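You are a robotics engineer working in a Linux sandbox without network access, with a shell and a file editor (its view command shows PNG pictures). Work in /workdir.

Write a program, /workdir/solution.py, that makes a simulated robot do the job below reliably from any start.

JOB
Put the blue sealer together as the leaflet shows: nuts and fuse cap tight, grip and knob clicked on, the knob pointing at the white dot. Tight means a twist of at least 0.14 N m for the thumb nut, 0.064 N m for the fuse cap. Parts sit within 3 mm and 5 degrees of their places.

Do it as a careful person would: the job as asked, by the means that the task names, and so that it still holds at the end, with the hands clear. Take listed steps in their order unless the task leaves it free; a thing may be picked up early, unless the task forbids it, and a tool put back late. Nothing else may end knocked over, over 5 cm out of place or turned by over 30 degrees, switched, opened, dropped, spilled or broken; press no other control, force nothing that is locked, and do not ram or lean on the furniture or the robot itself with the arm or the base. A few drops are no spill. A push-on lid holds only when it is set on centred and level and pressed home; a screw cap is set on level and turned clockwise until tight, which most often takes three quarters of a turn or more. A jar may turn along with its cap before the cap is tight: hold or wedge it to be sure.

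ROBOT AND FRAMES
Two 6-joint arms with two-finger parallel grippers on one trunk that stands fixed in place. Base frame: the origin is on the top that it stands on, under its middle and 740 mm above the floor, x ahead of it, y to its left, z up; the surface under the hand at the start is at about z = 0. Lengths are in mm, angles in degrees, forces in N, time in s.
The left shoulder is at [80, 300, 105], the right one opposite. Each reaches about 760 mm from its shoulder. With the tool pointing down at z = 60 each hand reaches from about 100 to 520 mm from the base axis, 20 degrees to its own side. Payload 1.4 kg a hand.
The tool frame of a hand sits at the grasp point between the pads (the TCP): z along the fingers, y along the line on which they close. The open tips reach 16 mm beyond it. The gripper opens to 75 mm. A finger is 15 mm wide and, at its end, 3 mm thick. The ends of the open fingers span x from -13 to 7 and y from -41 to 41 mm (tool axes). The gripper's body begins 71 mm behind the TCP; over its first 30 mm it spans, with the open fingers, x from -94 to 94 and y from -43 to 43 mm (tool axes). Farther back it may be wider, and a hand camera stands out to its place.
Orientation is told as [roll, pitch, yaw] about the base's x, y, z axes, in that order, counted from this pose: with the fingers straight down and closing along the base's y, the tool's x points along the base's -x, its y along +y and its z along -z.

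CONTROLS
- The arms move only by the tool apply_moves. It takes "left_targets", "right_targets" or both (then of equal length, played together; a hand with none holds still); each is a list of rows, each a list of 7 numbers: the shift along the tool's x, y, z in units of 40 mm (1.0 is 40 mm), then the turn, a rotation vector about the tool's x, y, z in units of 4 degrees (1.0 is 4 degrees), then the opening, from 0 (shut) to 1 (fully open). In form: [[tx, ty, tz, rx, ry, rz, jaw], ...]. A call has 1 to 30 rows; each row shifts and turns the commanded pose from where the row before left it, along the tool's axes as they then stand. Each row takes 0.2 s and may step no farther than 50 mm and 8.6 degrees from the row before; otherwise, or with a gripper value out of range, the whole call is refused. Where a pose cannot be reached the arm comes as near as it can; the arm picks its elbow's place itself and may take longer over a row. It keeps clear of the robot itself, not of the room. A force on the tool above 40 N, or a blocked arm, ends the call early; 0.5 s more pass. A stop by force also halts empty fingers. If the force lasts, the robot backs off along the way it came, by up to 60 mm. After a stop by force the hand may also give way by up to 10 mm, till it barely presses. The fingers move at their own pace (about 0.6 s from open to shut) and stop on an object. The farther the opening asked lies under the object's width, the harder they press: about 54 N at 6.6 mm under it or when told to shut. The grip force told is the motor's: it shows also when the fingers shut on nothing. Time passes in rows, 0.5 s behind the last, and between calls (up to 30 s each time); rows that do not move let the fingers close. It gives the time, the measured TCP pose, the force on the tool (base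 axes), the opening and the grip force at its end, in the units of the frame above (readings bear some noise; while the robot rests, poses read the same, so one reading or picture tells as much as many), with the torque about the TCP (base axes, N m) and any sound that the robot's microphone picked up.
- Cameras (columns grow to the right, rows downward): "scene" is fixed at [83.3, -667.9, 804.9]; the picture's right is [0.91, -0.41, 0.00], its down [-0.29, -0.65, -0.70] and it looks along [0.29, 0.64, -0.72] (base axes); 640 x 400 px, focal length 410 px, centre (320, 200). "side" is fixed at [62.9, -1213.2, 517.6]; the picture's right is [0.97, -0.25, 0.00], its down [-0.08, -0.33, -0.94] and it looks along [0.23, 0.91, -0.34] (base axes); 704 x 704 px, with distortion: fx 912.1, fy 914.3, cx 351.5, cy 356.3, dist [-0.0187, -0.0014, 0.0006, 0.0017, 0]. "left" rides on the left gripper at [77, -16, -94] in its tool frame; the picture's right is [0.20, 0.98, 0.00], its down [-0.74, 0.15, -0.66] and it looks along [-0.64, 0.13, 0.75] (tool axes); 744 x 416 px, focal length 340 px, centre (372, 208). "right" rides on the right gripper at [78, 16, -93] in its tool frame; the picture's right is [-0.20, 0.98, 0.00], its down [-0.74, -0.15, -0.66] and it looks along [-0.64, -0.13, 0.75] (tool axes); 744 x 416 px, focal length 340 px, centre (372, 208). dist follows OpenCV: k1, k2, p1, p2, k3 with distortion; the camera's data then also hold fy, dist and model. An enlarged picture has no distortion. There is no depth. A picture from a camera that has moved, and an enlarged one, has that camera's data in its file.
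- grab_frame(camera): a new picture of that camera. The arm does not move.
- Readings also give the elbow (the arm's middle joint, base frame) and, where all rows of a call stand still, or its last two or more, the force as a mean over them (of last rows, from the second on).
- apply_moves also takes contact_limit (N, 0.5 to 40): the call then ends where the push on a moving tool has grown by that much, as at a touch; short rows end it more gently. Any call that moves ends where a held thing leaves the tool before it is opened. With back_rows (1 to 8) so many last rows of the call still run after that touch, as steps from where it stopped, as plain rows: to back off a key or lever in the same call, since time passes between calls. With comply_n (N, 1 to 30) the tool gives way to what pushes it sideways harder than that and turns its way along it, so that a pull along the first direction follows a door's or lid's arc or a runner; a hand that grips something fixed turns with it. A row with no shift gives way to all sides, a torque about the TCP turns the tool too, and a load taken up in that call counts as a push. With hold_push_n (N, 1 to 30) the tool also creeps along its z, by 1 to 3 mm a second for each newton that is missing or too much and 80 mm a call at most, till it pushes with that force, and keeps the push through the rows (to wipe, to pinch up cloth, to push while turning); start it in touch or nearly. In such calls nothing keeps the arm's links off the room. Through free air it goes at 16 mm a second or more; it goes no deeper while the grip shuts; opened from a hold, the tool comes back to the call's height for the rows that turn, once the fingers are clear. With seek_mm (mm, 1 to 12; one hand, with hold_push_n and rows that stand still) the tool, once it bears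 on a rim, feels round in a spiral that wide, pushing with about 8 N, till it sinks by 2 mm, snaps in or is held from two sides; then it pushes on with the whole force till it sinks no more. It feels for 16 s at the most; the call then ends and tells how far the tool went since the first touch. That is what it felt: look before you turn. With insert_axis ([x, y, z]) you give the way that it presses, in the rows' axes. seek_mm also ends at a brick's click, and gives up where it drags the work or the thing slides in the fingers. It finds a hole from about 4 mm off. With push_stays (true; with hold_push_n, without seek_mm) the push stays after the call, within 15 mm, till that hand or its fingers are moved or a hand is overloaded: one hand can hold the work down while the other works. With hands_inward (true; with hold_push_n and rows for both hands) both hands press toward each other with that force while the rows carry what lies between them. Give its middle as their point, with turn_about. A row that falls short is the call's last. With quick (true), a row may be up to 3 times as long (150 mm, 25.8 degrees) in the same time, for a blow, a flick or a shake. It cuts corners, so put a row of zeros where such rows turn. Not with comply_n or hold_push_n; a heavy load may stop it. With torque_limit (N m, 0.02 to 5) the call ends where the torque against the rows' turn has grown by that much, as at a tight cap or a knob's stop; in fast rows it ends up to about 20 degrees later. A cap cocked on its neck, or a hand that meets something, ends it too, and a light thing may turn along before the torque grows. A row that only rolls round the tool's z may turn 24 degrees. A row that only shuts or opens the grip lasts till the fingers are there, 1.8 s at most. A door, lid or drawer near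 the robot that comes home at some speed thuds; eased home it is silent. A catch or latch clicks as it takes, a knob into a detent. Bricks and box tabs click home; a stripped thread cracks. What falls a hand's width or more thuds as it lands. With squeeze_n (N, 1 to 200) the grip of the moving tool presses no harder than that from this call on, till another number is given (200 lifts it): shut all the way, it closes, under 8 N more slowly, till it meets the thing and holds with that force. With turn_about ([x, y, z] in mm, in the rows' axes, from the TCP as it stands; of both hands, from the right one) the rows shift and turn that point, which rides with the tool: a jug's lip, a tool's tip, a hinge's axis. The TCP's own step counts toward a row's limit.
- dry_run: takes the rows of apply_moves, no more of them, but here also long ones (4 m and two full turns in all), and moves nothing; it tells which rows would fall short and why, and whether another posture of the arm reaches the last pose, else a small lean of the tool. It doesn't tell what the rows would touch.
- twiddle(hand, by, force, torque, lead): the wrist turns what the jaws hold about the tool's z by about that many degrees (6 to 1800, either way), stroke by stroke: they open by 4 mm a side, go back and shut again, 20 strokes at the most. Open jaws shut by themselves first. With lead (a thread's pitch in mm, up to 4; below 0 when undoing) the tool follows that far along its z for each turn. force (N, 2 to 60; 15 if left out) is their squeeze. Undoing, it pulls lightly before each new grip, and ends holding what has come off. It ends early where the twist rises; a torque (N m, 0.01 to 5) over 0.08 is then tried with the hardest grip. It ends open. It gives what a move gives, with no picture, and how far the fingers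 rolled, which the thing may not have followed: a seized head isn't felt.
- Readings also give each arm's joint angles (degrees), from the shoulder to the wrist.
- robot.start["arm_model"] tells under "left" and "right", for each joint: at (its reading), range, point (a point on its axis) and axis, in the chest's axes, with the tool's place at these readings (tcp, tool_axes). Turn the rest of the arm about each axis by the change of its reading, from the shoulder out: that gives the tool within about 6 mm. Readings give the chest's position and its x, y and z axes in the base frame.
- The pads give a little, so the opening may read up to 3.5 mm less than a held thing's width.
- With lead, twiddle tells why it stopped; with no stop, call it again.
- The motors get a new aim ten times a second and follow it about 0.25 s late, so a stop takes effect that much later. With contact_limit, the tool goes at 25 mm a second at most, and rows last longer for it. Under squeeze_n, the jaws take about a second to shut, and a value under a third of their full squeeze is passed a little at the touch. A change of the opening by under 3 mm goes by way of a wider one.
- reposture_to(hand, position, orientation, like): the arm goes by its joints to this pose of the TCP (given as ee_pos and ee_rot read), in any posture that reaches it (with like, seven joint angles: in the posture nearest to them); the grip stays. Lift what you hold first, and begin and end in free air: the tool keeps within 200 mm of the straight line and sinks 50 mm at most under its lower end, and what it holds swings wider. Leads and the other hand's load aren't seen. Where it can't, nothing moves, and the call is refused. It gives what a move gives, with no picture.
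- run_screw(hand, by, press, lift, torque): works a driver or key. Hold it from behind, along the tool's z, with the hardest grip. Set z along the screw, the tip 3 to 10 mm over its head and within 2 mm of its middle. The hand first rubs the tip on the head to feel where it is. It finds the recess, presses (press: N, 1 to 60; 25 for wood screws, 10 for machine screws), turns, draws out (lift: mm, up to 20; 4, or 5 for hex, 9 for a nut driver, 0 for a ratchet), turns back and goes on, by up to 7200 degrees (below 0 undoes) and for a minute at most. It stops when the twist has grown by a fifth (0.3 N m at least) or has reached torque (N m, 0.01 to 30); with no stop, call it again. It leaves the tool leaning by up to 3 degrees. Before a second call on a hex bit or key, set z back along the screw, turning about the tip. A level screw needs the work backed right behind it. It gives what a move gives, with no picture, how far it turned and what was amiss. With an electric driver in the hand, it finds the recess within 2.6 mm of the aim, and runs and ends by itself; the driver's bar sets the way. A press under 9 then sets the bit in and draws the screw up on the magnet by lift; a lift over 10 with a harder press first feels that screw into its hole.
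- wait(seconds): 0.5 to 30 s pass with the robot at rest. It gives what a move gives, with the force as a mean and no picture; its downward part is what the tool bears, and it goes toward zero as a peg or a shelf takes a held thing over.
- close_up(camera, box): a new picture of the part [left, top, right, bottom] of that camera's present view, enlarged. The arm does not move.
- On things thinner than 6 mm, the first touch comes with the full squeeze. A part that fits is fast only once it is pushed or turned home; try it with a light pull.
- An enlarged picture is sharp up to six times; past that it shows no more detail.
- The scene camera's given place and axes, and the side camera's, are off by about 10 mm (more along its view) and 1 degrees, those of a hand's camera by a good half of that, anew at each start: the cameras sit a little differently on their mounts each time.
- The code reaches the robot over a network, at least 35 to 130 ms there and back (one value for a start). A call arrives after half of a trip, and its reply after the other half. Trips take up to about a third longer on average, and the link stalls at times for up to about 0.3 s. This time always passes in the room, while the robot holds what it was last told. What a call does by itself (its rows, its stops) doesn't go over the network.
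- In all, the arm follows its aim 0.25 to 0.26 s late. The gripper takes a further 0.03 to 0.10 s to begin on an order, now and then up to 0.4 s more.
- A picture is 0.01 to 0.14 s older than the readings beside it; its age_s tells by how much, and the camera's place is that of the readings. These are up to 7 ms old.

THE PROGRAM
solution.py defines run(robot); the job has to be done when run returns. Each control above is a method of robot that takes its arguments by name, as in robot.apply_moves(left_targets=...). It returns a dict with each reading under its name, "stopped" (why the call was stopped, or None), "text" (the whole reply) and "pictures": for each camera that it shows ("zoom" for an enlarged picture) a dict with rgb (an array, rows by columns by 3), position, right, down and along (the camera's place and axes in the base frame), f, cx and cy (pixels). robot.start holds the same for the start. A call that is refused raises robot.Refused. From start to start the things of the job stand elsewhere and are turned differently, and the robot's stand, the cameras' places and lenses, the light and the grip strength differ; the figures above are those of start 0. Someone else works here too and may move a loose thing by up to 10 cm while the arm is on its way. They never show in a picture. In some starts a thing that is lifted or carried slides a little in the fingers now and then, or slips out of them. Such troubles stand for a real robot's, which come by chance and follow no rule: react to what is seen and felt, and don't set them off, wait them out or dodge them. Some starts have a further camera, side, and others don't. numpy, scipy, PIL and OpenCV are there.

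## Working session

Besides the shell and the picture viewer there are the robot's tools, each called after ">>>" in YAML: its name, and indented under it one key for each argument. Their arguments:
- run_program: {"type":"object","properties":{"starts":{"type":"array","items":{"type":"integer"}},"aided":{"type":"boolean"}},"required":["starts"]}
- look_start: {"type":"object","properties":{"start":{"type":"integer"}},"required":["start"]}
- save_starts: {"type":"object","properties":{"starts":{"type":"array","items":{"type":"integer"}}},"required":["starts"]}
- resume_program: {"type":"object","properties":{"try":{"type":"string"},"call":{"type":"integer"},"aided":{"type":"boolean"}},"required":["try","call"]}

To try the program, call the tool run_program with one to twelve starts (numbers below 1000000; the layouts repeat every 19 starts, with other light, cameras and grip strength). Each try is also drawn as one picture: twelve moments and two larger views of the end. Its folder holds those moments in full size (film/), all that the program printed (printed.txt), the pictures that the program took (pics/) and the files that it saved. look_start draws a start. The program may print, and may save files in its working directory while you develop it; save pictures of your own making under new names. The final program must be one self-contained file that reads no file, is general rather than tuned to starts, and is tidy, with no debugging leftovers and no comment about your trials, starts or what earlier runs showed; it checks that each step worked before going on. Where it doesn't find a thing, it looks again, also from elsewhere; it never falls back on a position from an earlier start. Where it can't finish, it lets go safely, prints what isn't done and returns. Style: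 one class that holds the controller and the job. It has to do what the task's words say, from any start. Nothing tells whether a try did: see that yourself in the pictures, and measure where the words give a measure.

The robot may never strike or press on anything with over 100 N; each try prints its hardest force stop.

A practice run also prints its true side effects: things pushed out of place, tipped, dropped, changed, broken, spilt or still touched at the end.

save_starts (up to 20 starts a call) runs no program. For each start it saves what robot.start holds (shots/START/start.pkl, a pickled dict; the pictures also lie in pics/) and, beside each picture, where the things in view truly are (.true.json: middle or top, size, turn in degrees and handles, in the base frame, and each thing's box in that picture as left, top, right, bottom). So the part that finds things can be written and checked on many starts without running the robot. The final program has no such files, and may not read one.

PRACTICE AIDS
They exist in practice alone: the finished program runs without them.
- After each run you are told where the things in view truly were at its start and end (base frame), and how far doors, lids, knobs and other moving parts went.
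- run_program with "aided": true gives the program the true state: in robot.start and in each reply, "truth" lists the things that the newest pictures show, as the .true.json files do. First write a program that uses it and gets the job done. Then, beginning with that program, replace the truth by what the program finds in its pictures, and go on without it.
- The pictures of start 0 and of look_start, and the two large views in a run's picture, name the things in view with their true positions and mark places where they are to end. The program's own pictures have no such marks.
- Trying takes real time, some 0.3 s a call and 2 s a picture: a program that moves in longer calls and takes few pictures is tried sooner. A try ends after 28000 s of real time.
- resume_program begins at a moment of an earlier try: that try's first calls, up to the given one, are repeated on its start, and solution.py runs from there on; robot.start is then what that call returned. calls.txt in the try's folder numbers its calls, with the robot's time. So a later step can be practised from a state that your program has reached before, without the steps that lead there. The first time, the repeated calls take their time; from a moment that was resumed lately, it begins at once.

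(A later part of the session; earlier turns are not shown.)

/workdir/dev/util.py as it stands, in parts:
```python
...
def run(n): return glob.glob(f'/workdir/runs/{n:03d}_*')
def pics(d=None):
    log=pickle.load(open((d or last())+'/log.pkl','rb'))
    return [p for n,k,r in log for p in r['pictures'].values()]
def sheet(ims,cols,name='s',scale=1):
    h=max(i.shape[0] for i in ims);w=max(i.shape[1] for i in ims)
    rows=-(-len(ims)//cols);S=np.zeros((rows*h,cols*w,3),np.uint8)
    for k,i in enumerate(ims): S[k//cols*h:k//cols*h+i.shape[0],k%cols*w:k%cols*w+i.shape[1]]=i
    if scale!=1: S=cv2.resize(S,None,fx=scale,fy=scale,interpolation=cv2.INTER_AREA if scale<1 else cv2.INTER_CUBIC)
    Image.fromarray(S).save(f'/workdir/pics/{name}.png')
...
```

View /workdir/pics/leaf0.png

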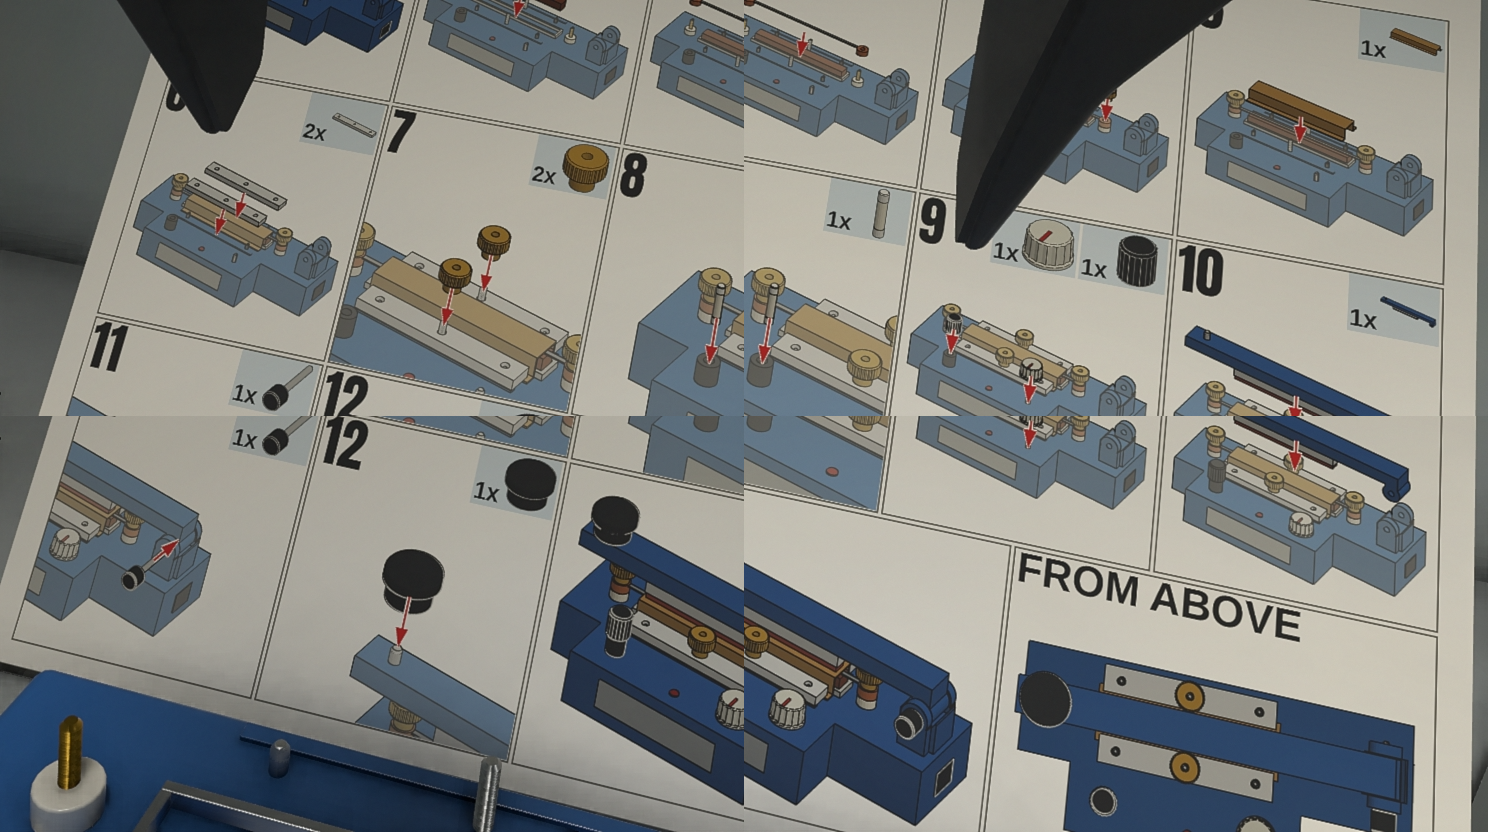

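```bash
cd /workdir/dev; python -c "
from util import *
P=pics(run(6)[0]);print([(i,p['tag'],round(p['f'])) for i,p in enumerate(P)])
sheet([p['rgb'] for p in P if p['f']<400][:12],3,'s',.75)
sheet([p['rgb'] for p in P if p['f']>400][:15],3,'s2',.75)
"
```

```text
[(0, 'bar_wide', 340), (1, 'bar', 498), (2, 'bar_wide', 340), (3, 'bar', 601), (4, 'bar_wide', 340), (5, 'bar', 600), (6, 'elem_wide', 340), (7, 'elem', 442), (8, 'elem_wide', 340), (9, 'elem', 442), (10, 'elem_wide', 340), (11, 'elem', 442), (12, 'cover_wide', 340), (13, 'cover', 485), (14, 'cover_wide', 340), (15, 'cover', 488), (16, 'fuse_wide', 340), (17, 'fuse', 1339), (18, 'fuse_wide', 340), (19, 'fuse', 1026), (20, 'fuse_wide', 340), (21, 'fuse', 1105), (22, 'arm_wide', 340), (23, 'arm', 442), (24, 'arm_wide', 340), (25, 'arm', 442), (26, 'arm_wide', 340), (27, 'arm', 442), (28, 'pin_wide', 340), (29, 'pin', 852), (30, 'pin_wide', 340), (31, 'pin', 927), (32, 'pin_wide', 340), (33, 'pin', 959), (34, 'strip_wide', 340), (35, 'strip', 464), (36, 'strip_wide', 340), (37, 'strip', 493), (38, 'strip_wide', 340), (39, 'strip', 470), (40, 'nut_wide', 340), (41, 'nut', 1242), (42, 'nut_wide', 340), (43, 'nut', 1259), (44, 'nut_wide', 340), (45, 'nut', 1275), (46, 'cap_wide', 340), (47, 'cap', 1264), (48, 'cap_wide', 340), (49, 'cap', 1229), (50, 'cap_wide', 340), (51, 'cap', 1272), (52, 'knob_wide', 340), (53, 'knob', 1170), (54, 'knob_wide', 340), (55, 'knob', 1151), (56, 'knob_wide', 340), (57, 'knob', 1177), (58, 'grip_wide', 340), (59, 'grip', 983), (60, 'grip_wide', 340), (61, 'grip', 976), (62, 'grip_wide', 340), (63, 'grip', 989)]
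```

View /workdir/pics/s.png

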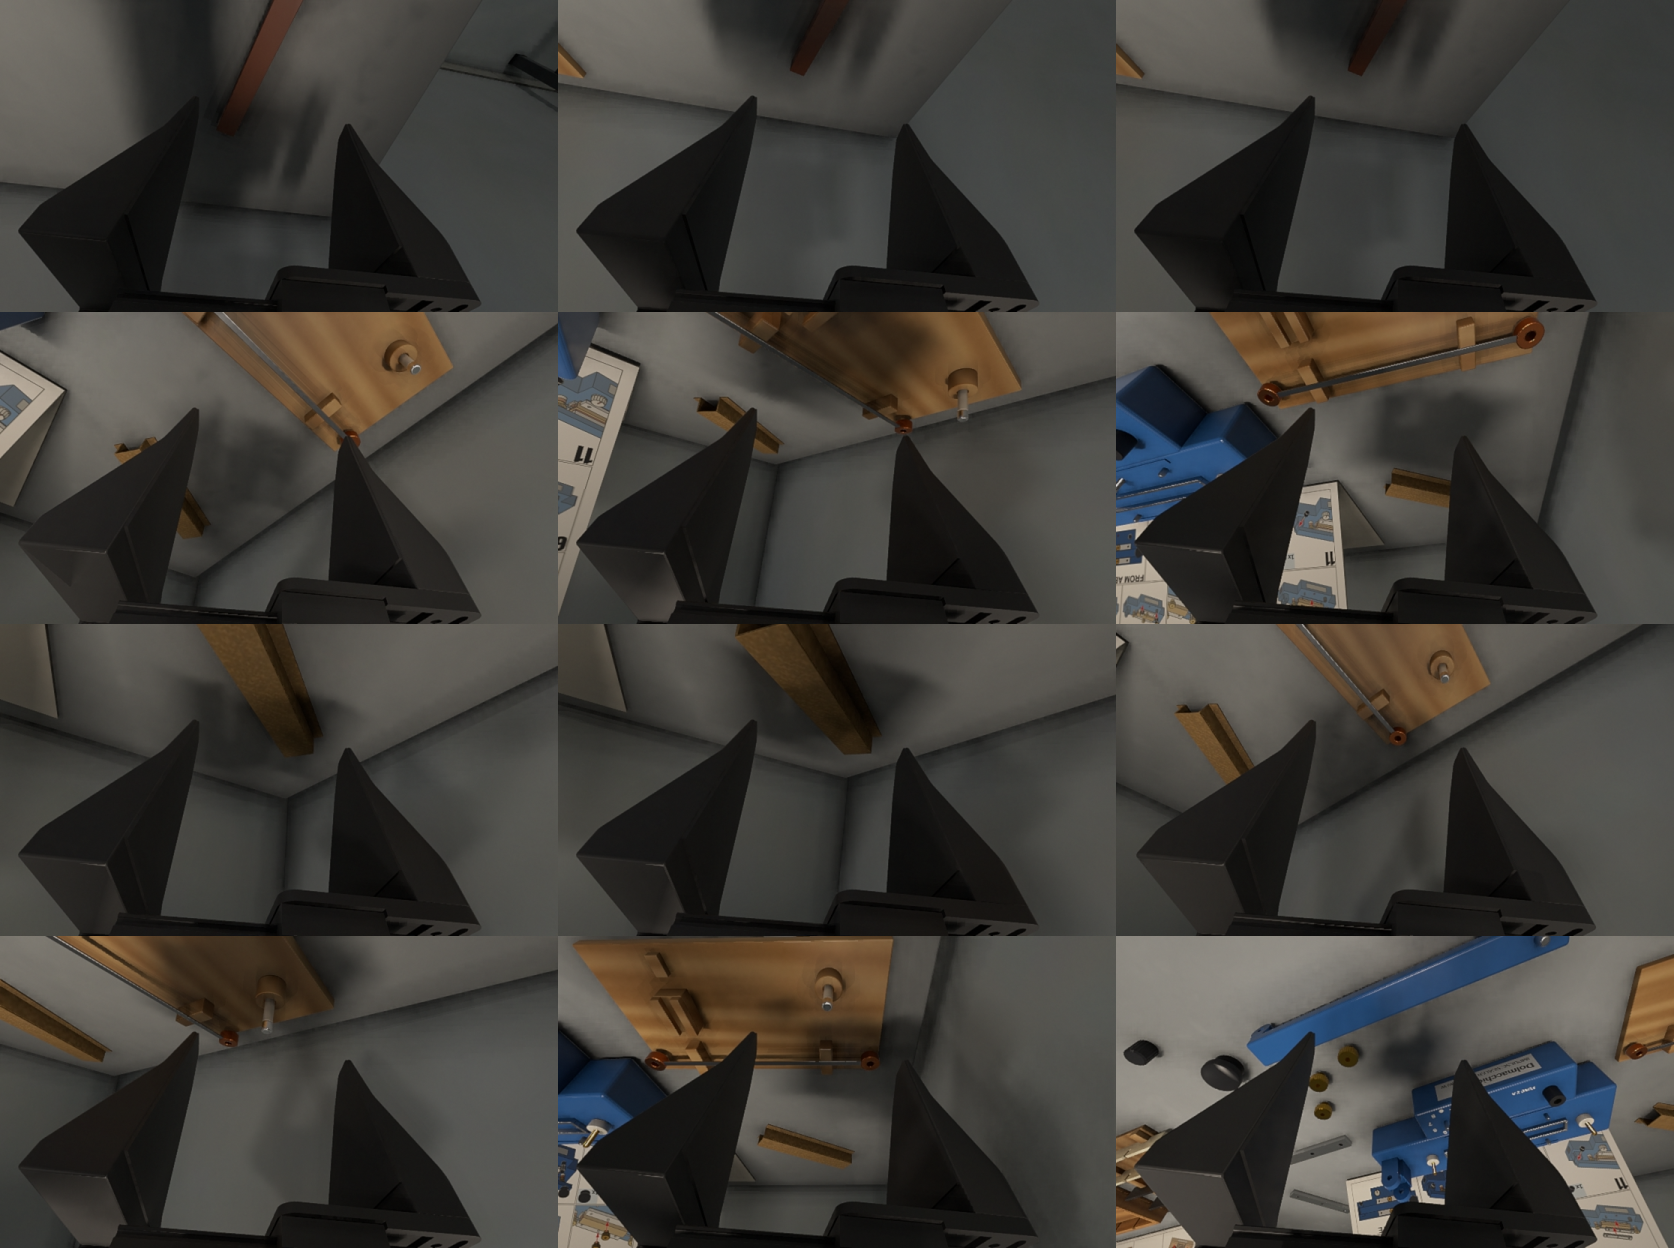

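```bash
cd /workdir/dev; python -c "
from util import *
P=pics(run(6)[0])
sheet([P[i]['rgb'] for i in (17,21,29,33,35,39,41,45,47,51,53,57,59,63,13)],3,'s2',.75)
"
```

```text
(no output)
```

View /workdir/pics/s2.png

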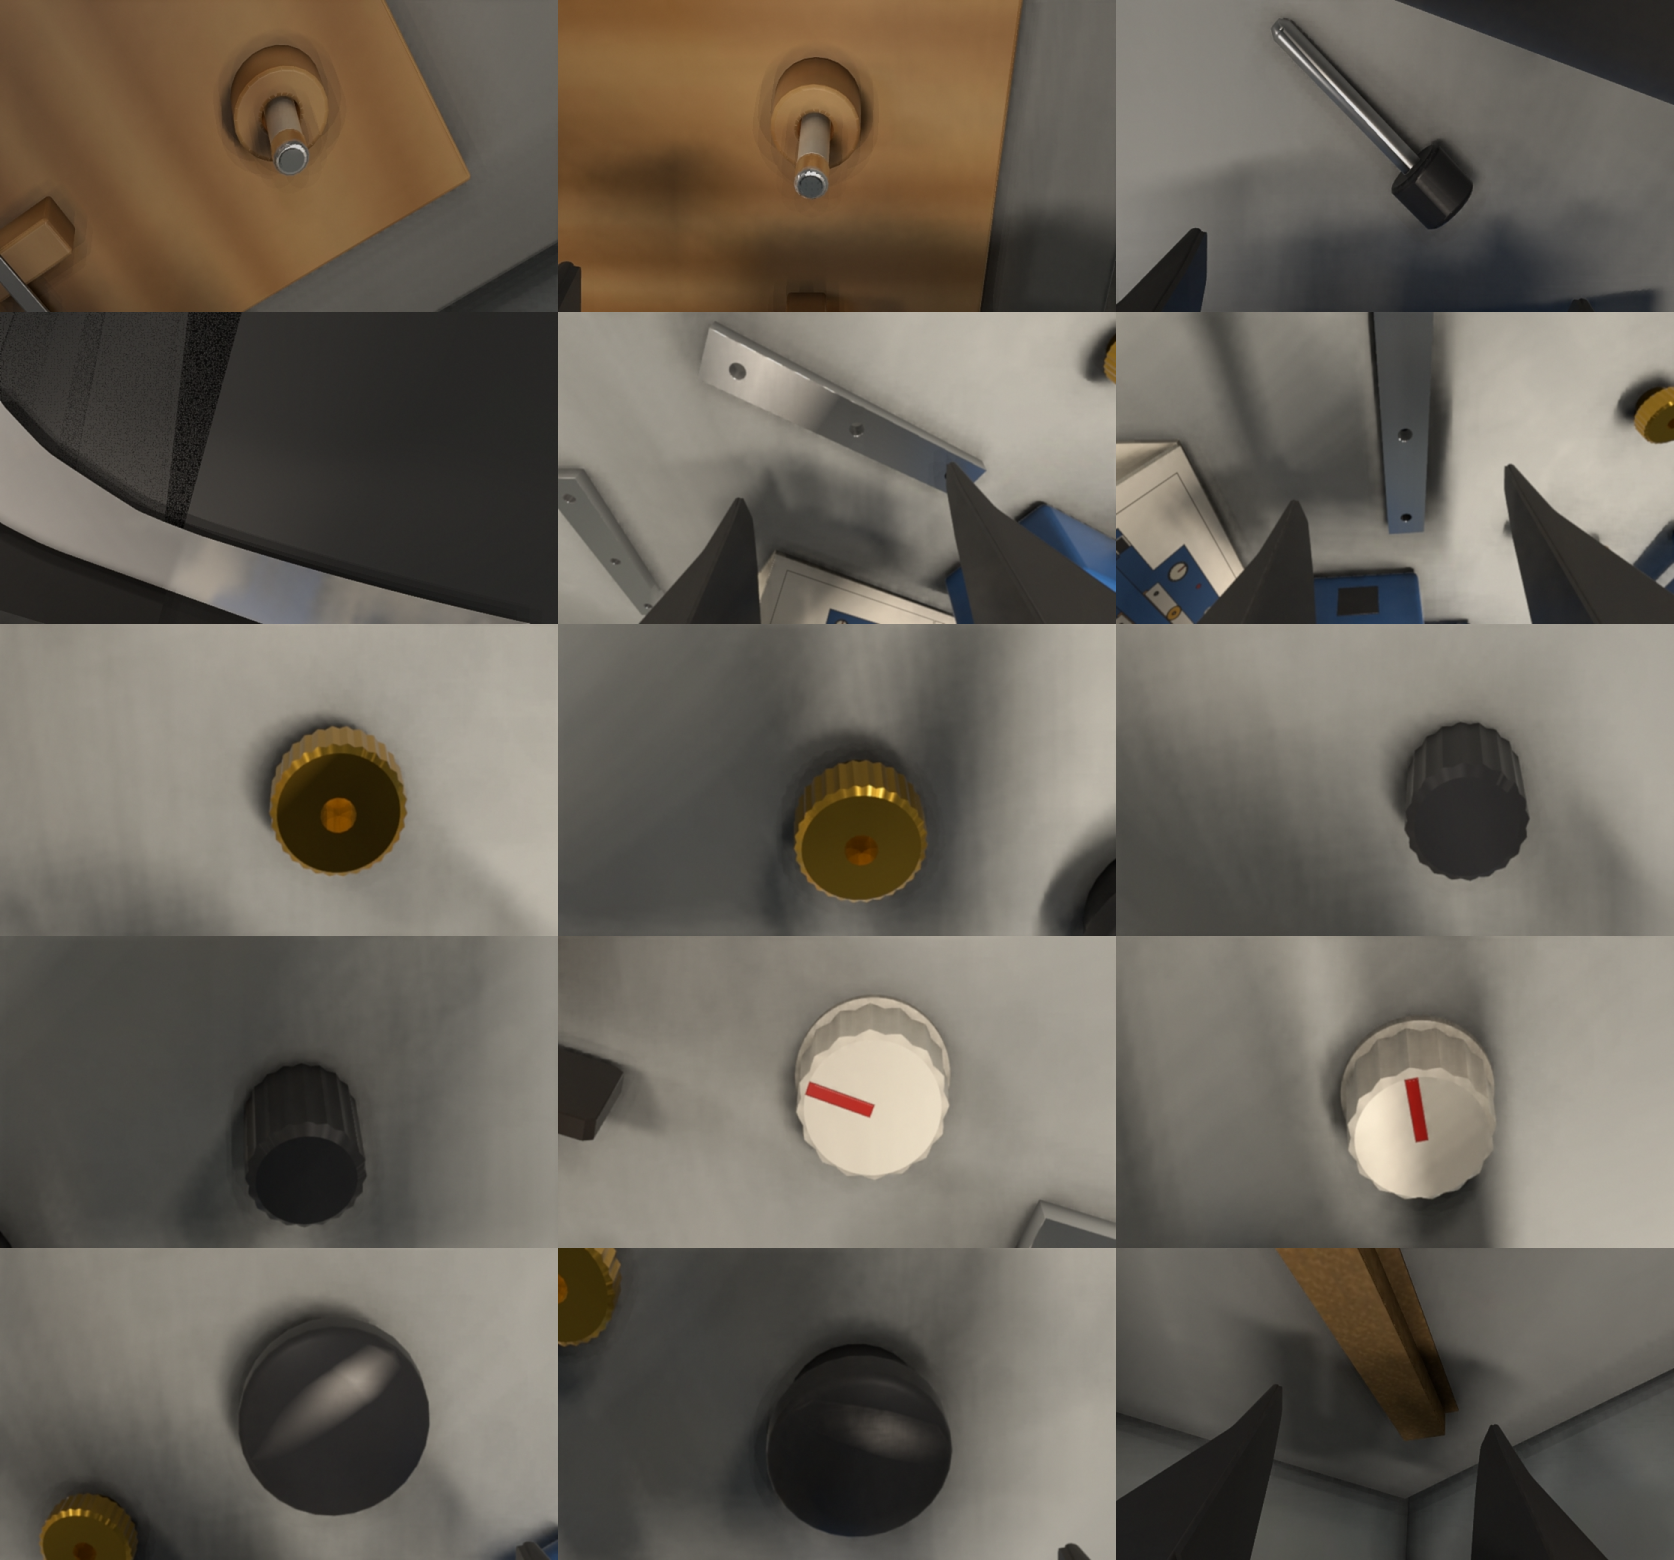

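```bash
cd /workdir/dev; ls ../shots/*/pics/*side.png; python -c "
from util import *
import pickle
ims=[]
for i in (0,):
    s=pickle.load(open(f'../shots/{i}/start.pkl','rb'))
    print(s.keys()); print(s['arm_model']['left'] if 0 else '')
    ims.append(s['pictures']['side']['rgb'])
for n in (2,3,4):
    try:
        P=pics(run(n)[0]);print(n,[(i,p.get('tag'),round(p['f'])) for i,p in enumerate(P)])
    except Exception as e: print(n,e)
im=(255*(ims[0]/255)**.7).astype(np.uint8)
sheet([im[60:560,100:704]],1,'s',2)
"
```

```text
../shots/0/pics/000_side.png
../shots/1/pics/000_side.png
../shots/10/pics/000_side.png
../shots/11/pics/000_side.png
../shots/12/pics/000_side.png
../shots/13/pics/000_side.png
../shots/14/pics/000_side.png
../shots/15/pics/000_side.png
../shots/16/pics/000_side.png
../shots/17/pics/000_side.png
../shots/18/pics/000_side.png
../shots/2/pics/000_side.png
../shots/3/pics/000_side.png
../shots/4/pics/000_side.png
../shots/5/pics/000_side.png
../shots/6/pics/000_side.png
../shots/7/pics/000_side.png
../shots/8/pics/000_side.png
../shots/9/pics/000_side.png
dict_keys(['stopped', 'text', 'time', 'left_ee_pos', 'left_ee_rot', 'left_wrist_force', 'left_torque', 'left_grip_width', 'left_grasp_force', 'left_joint angles', 'left_elbow', 'right_ee_pos', 'right_ee_rot', 'right_wrist_force', 'right_torque', 'right_grip_width', 'right_grasp_force', 'right_joint angles', 'right_elbow', 'chest position', 'chest axes', 'pictures', 'arm_model'])

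2 [Errno 2] No such file or directory: '/workdir/runs/002_start1/log.pkl'
3 [Errno 2] No such file or directory: '/workdir/runs/003_start1/log.pkl'
4 [Errno 2] No such file or directory: '/workdir/runs/004_start1/log.pkl'
```

View /workdir/pics/s.png

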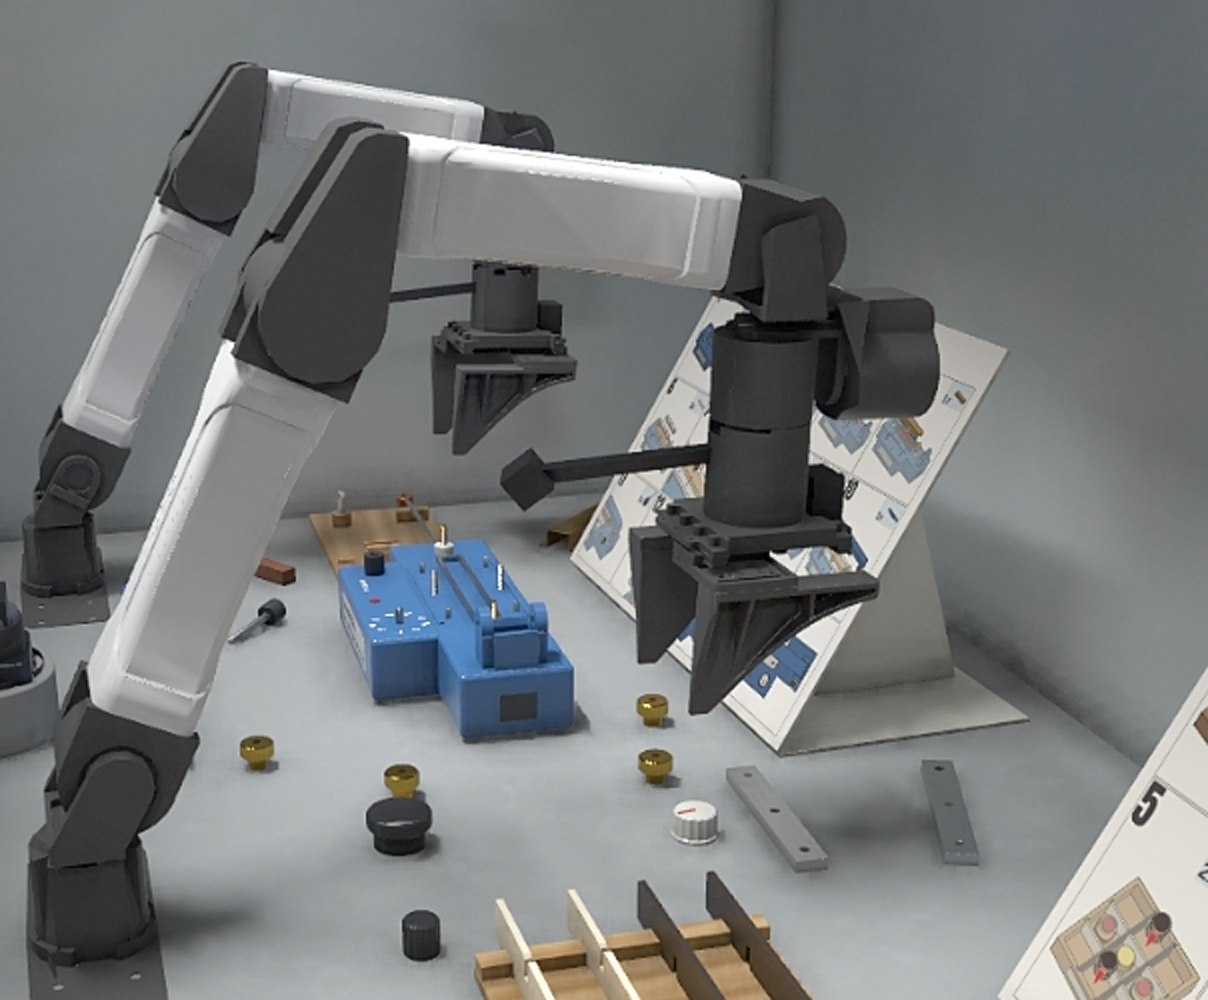

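```bash
cd /workdir/dev; cat tri2.py; python -c "
from util import *
P=pics(run(7)[0]);print([(i,p['tag'],round(p['f']),p['r']['left_grip_width'],p['r']['right_grip_width']) for i,p in enumerate(P)][:24])
"
```

```text
from util import *; from rob import *; from vis import *
np.set_printoptions(precision=1,suppress=True)
P=[p for p in pics(run(7)[0]) if p['tag']=='finger'][9:]
F={'+tipin':{2:(1584,126),4:(1124,481),6:(414,822)},'+far':{2:(1552,192),4:(1103,532),6:(397,876)},'+tipout':{2:(1607,128),4:(1142,482),6:(432,823),8:(1611,809)},
'+kink':{2:(1715,292),4:(1211,605),6:(491,945),8:(1652,921)},'+out2':{0:(520,291),3:(474,622),5:(1704,635),7:(1029,977)},
'-tipin':{1:(982,19),4:(800,427),6:(252,795)},'-tipout':{1:(956,17),4:(780,426),6:(233,793),8:(1589,808)},'-kink':{1:(843,157),4:(719,533),6:(175,907),8:(1553,924)},
'-out2':{0:(78,262),3:(134,620),5:(1451,631),7:(878,985)},'-out3':{0:(56,291),3:(116,650),5:(1439,657),7:(869,1012)},'-in3':{0:(150,300),3:(205,657),5:(1524,665),7:(947,1020)},'-in4':{0:(170,272),3:(219,628),5:(1533,635)}}
for k,d in F.items():
    A=np.zeros((3,3));b=np.zeros(3)
    for i,(u,v) in d.items():
        p=P[i];V=View(p,inv(pose(p['r'],'left'))@campose(p))
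        r=unit(V.ray([(u-i%3*632.4)/.85,(v-i//3*353.6)/.85]));o=V.camera[:3,3]-[0,(1 if k[0]=='+' else -1)*p['r']['left_grip_width']/2,0]
        M=np.eye(3)-np.outer(r,r);A+=M;b+=M@o
    print(k,np.linalg.solve(A,b))
[(0, 'finger', 340, 74.8, 74.7), (1, 'finger', 1361, 74.8, 74.7), (2, 'finger', 1361, 74.8, 74.7), (3, 'finger', 340, 74.8, 50.1), (4, 'finger', 1021, 74.8, 50.1), (5, 'finger', 340, 74.8, 25.1), (6, 'finger', 1021, 74.8, 25.1), (7, 'finger', 340, 74.8, 0.0), (8, 'finger', 1021, 74.8, 0.0), (9, 'finger', 340, 74.8, 74.9), (10, 'finger', 1361, 74.8, 74.9), (11, 'finger', 1361, 74.8, 74.9), (12, 'finger', 340, 50.0, 74.9), (13, 'finger', 1021, 50.0, 74.9), (14, 'finger', 340, 24.7, 74.9), (15, 'finger', 1021, 24.7, 74.9), (16, 'finger', 340, 0.0, 74.9), (17, 'finger', 1021, 0.0, 74.9), (18, 'base_right', 340, 74.9, 74.9), (19, 'base_right', 950, 74.9, 74.9), (20, 'base_right', 950, 74.9, 74.9), (21, 'base_right', 950, 74.9, 74.9), (22, 'base_right', 340, 74.9, 74.9), (23, 'base_right', 340, 74.9, 74.9)]
```

```bash
cd /workdir/dev; python tri2.py; python -c "
from util import *
P=pics(run(7)[0])
sheet([(255*(P[i]['rgb']/255)**.55).astype(np.uint8) for i in (9,12,14,16,13,15)],2,'s',1.1)
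ims=[]
for i in range(0,18):
    s=pickle.load(open(f'../shots/{i}/start.pkl','rb'))
    ims.append(s['pictures']['left' if i%2 else 'right']['rgb'])
sheet(ims[:12],4,'s2',.5)
"
```

```text
+tipin [ 4.6  2.4 14.4]
+far [-6.1  2.7 14.6]
+tipout [ 7.   3.7 11.2]
+kink [  8.3   8.  -15.1]
+out2 [ 14.   18.7 -52.6]
-tipin [ 4.4  2.2 14.1]
-tipout [ 6.3 -0.2 10.8]
-kink [  5.2  -4.8 -13.3]
-out2 [  9.8 -19.8 -57.3]
-out3 [  8.9 -20.6 -63.7]
-in3 [  7.8  -2.  -63.3]
-in4 [  4.4  -1.2 -54. ]
```

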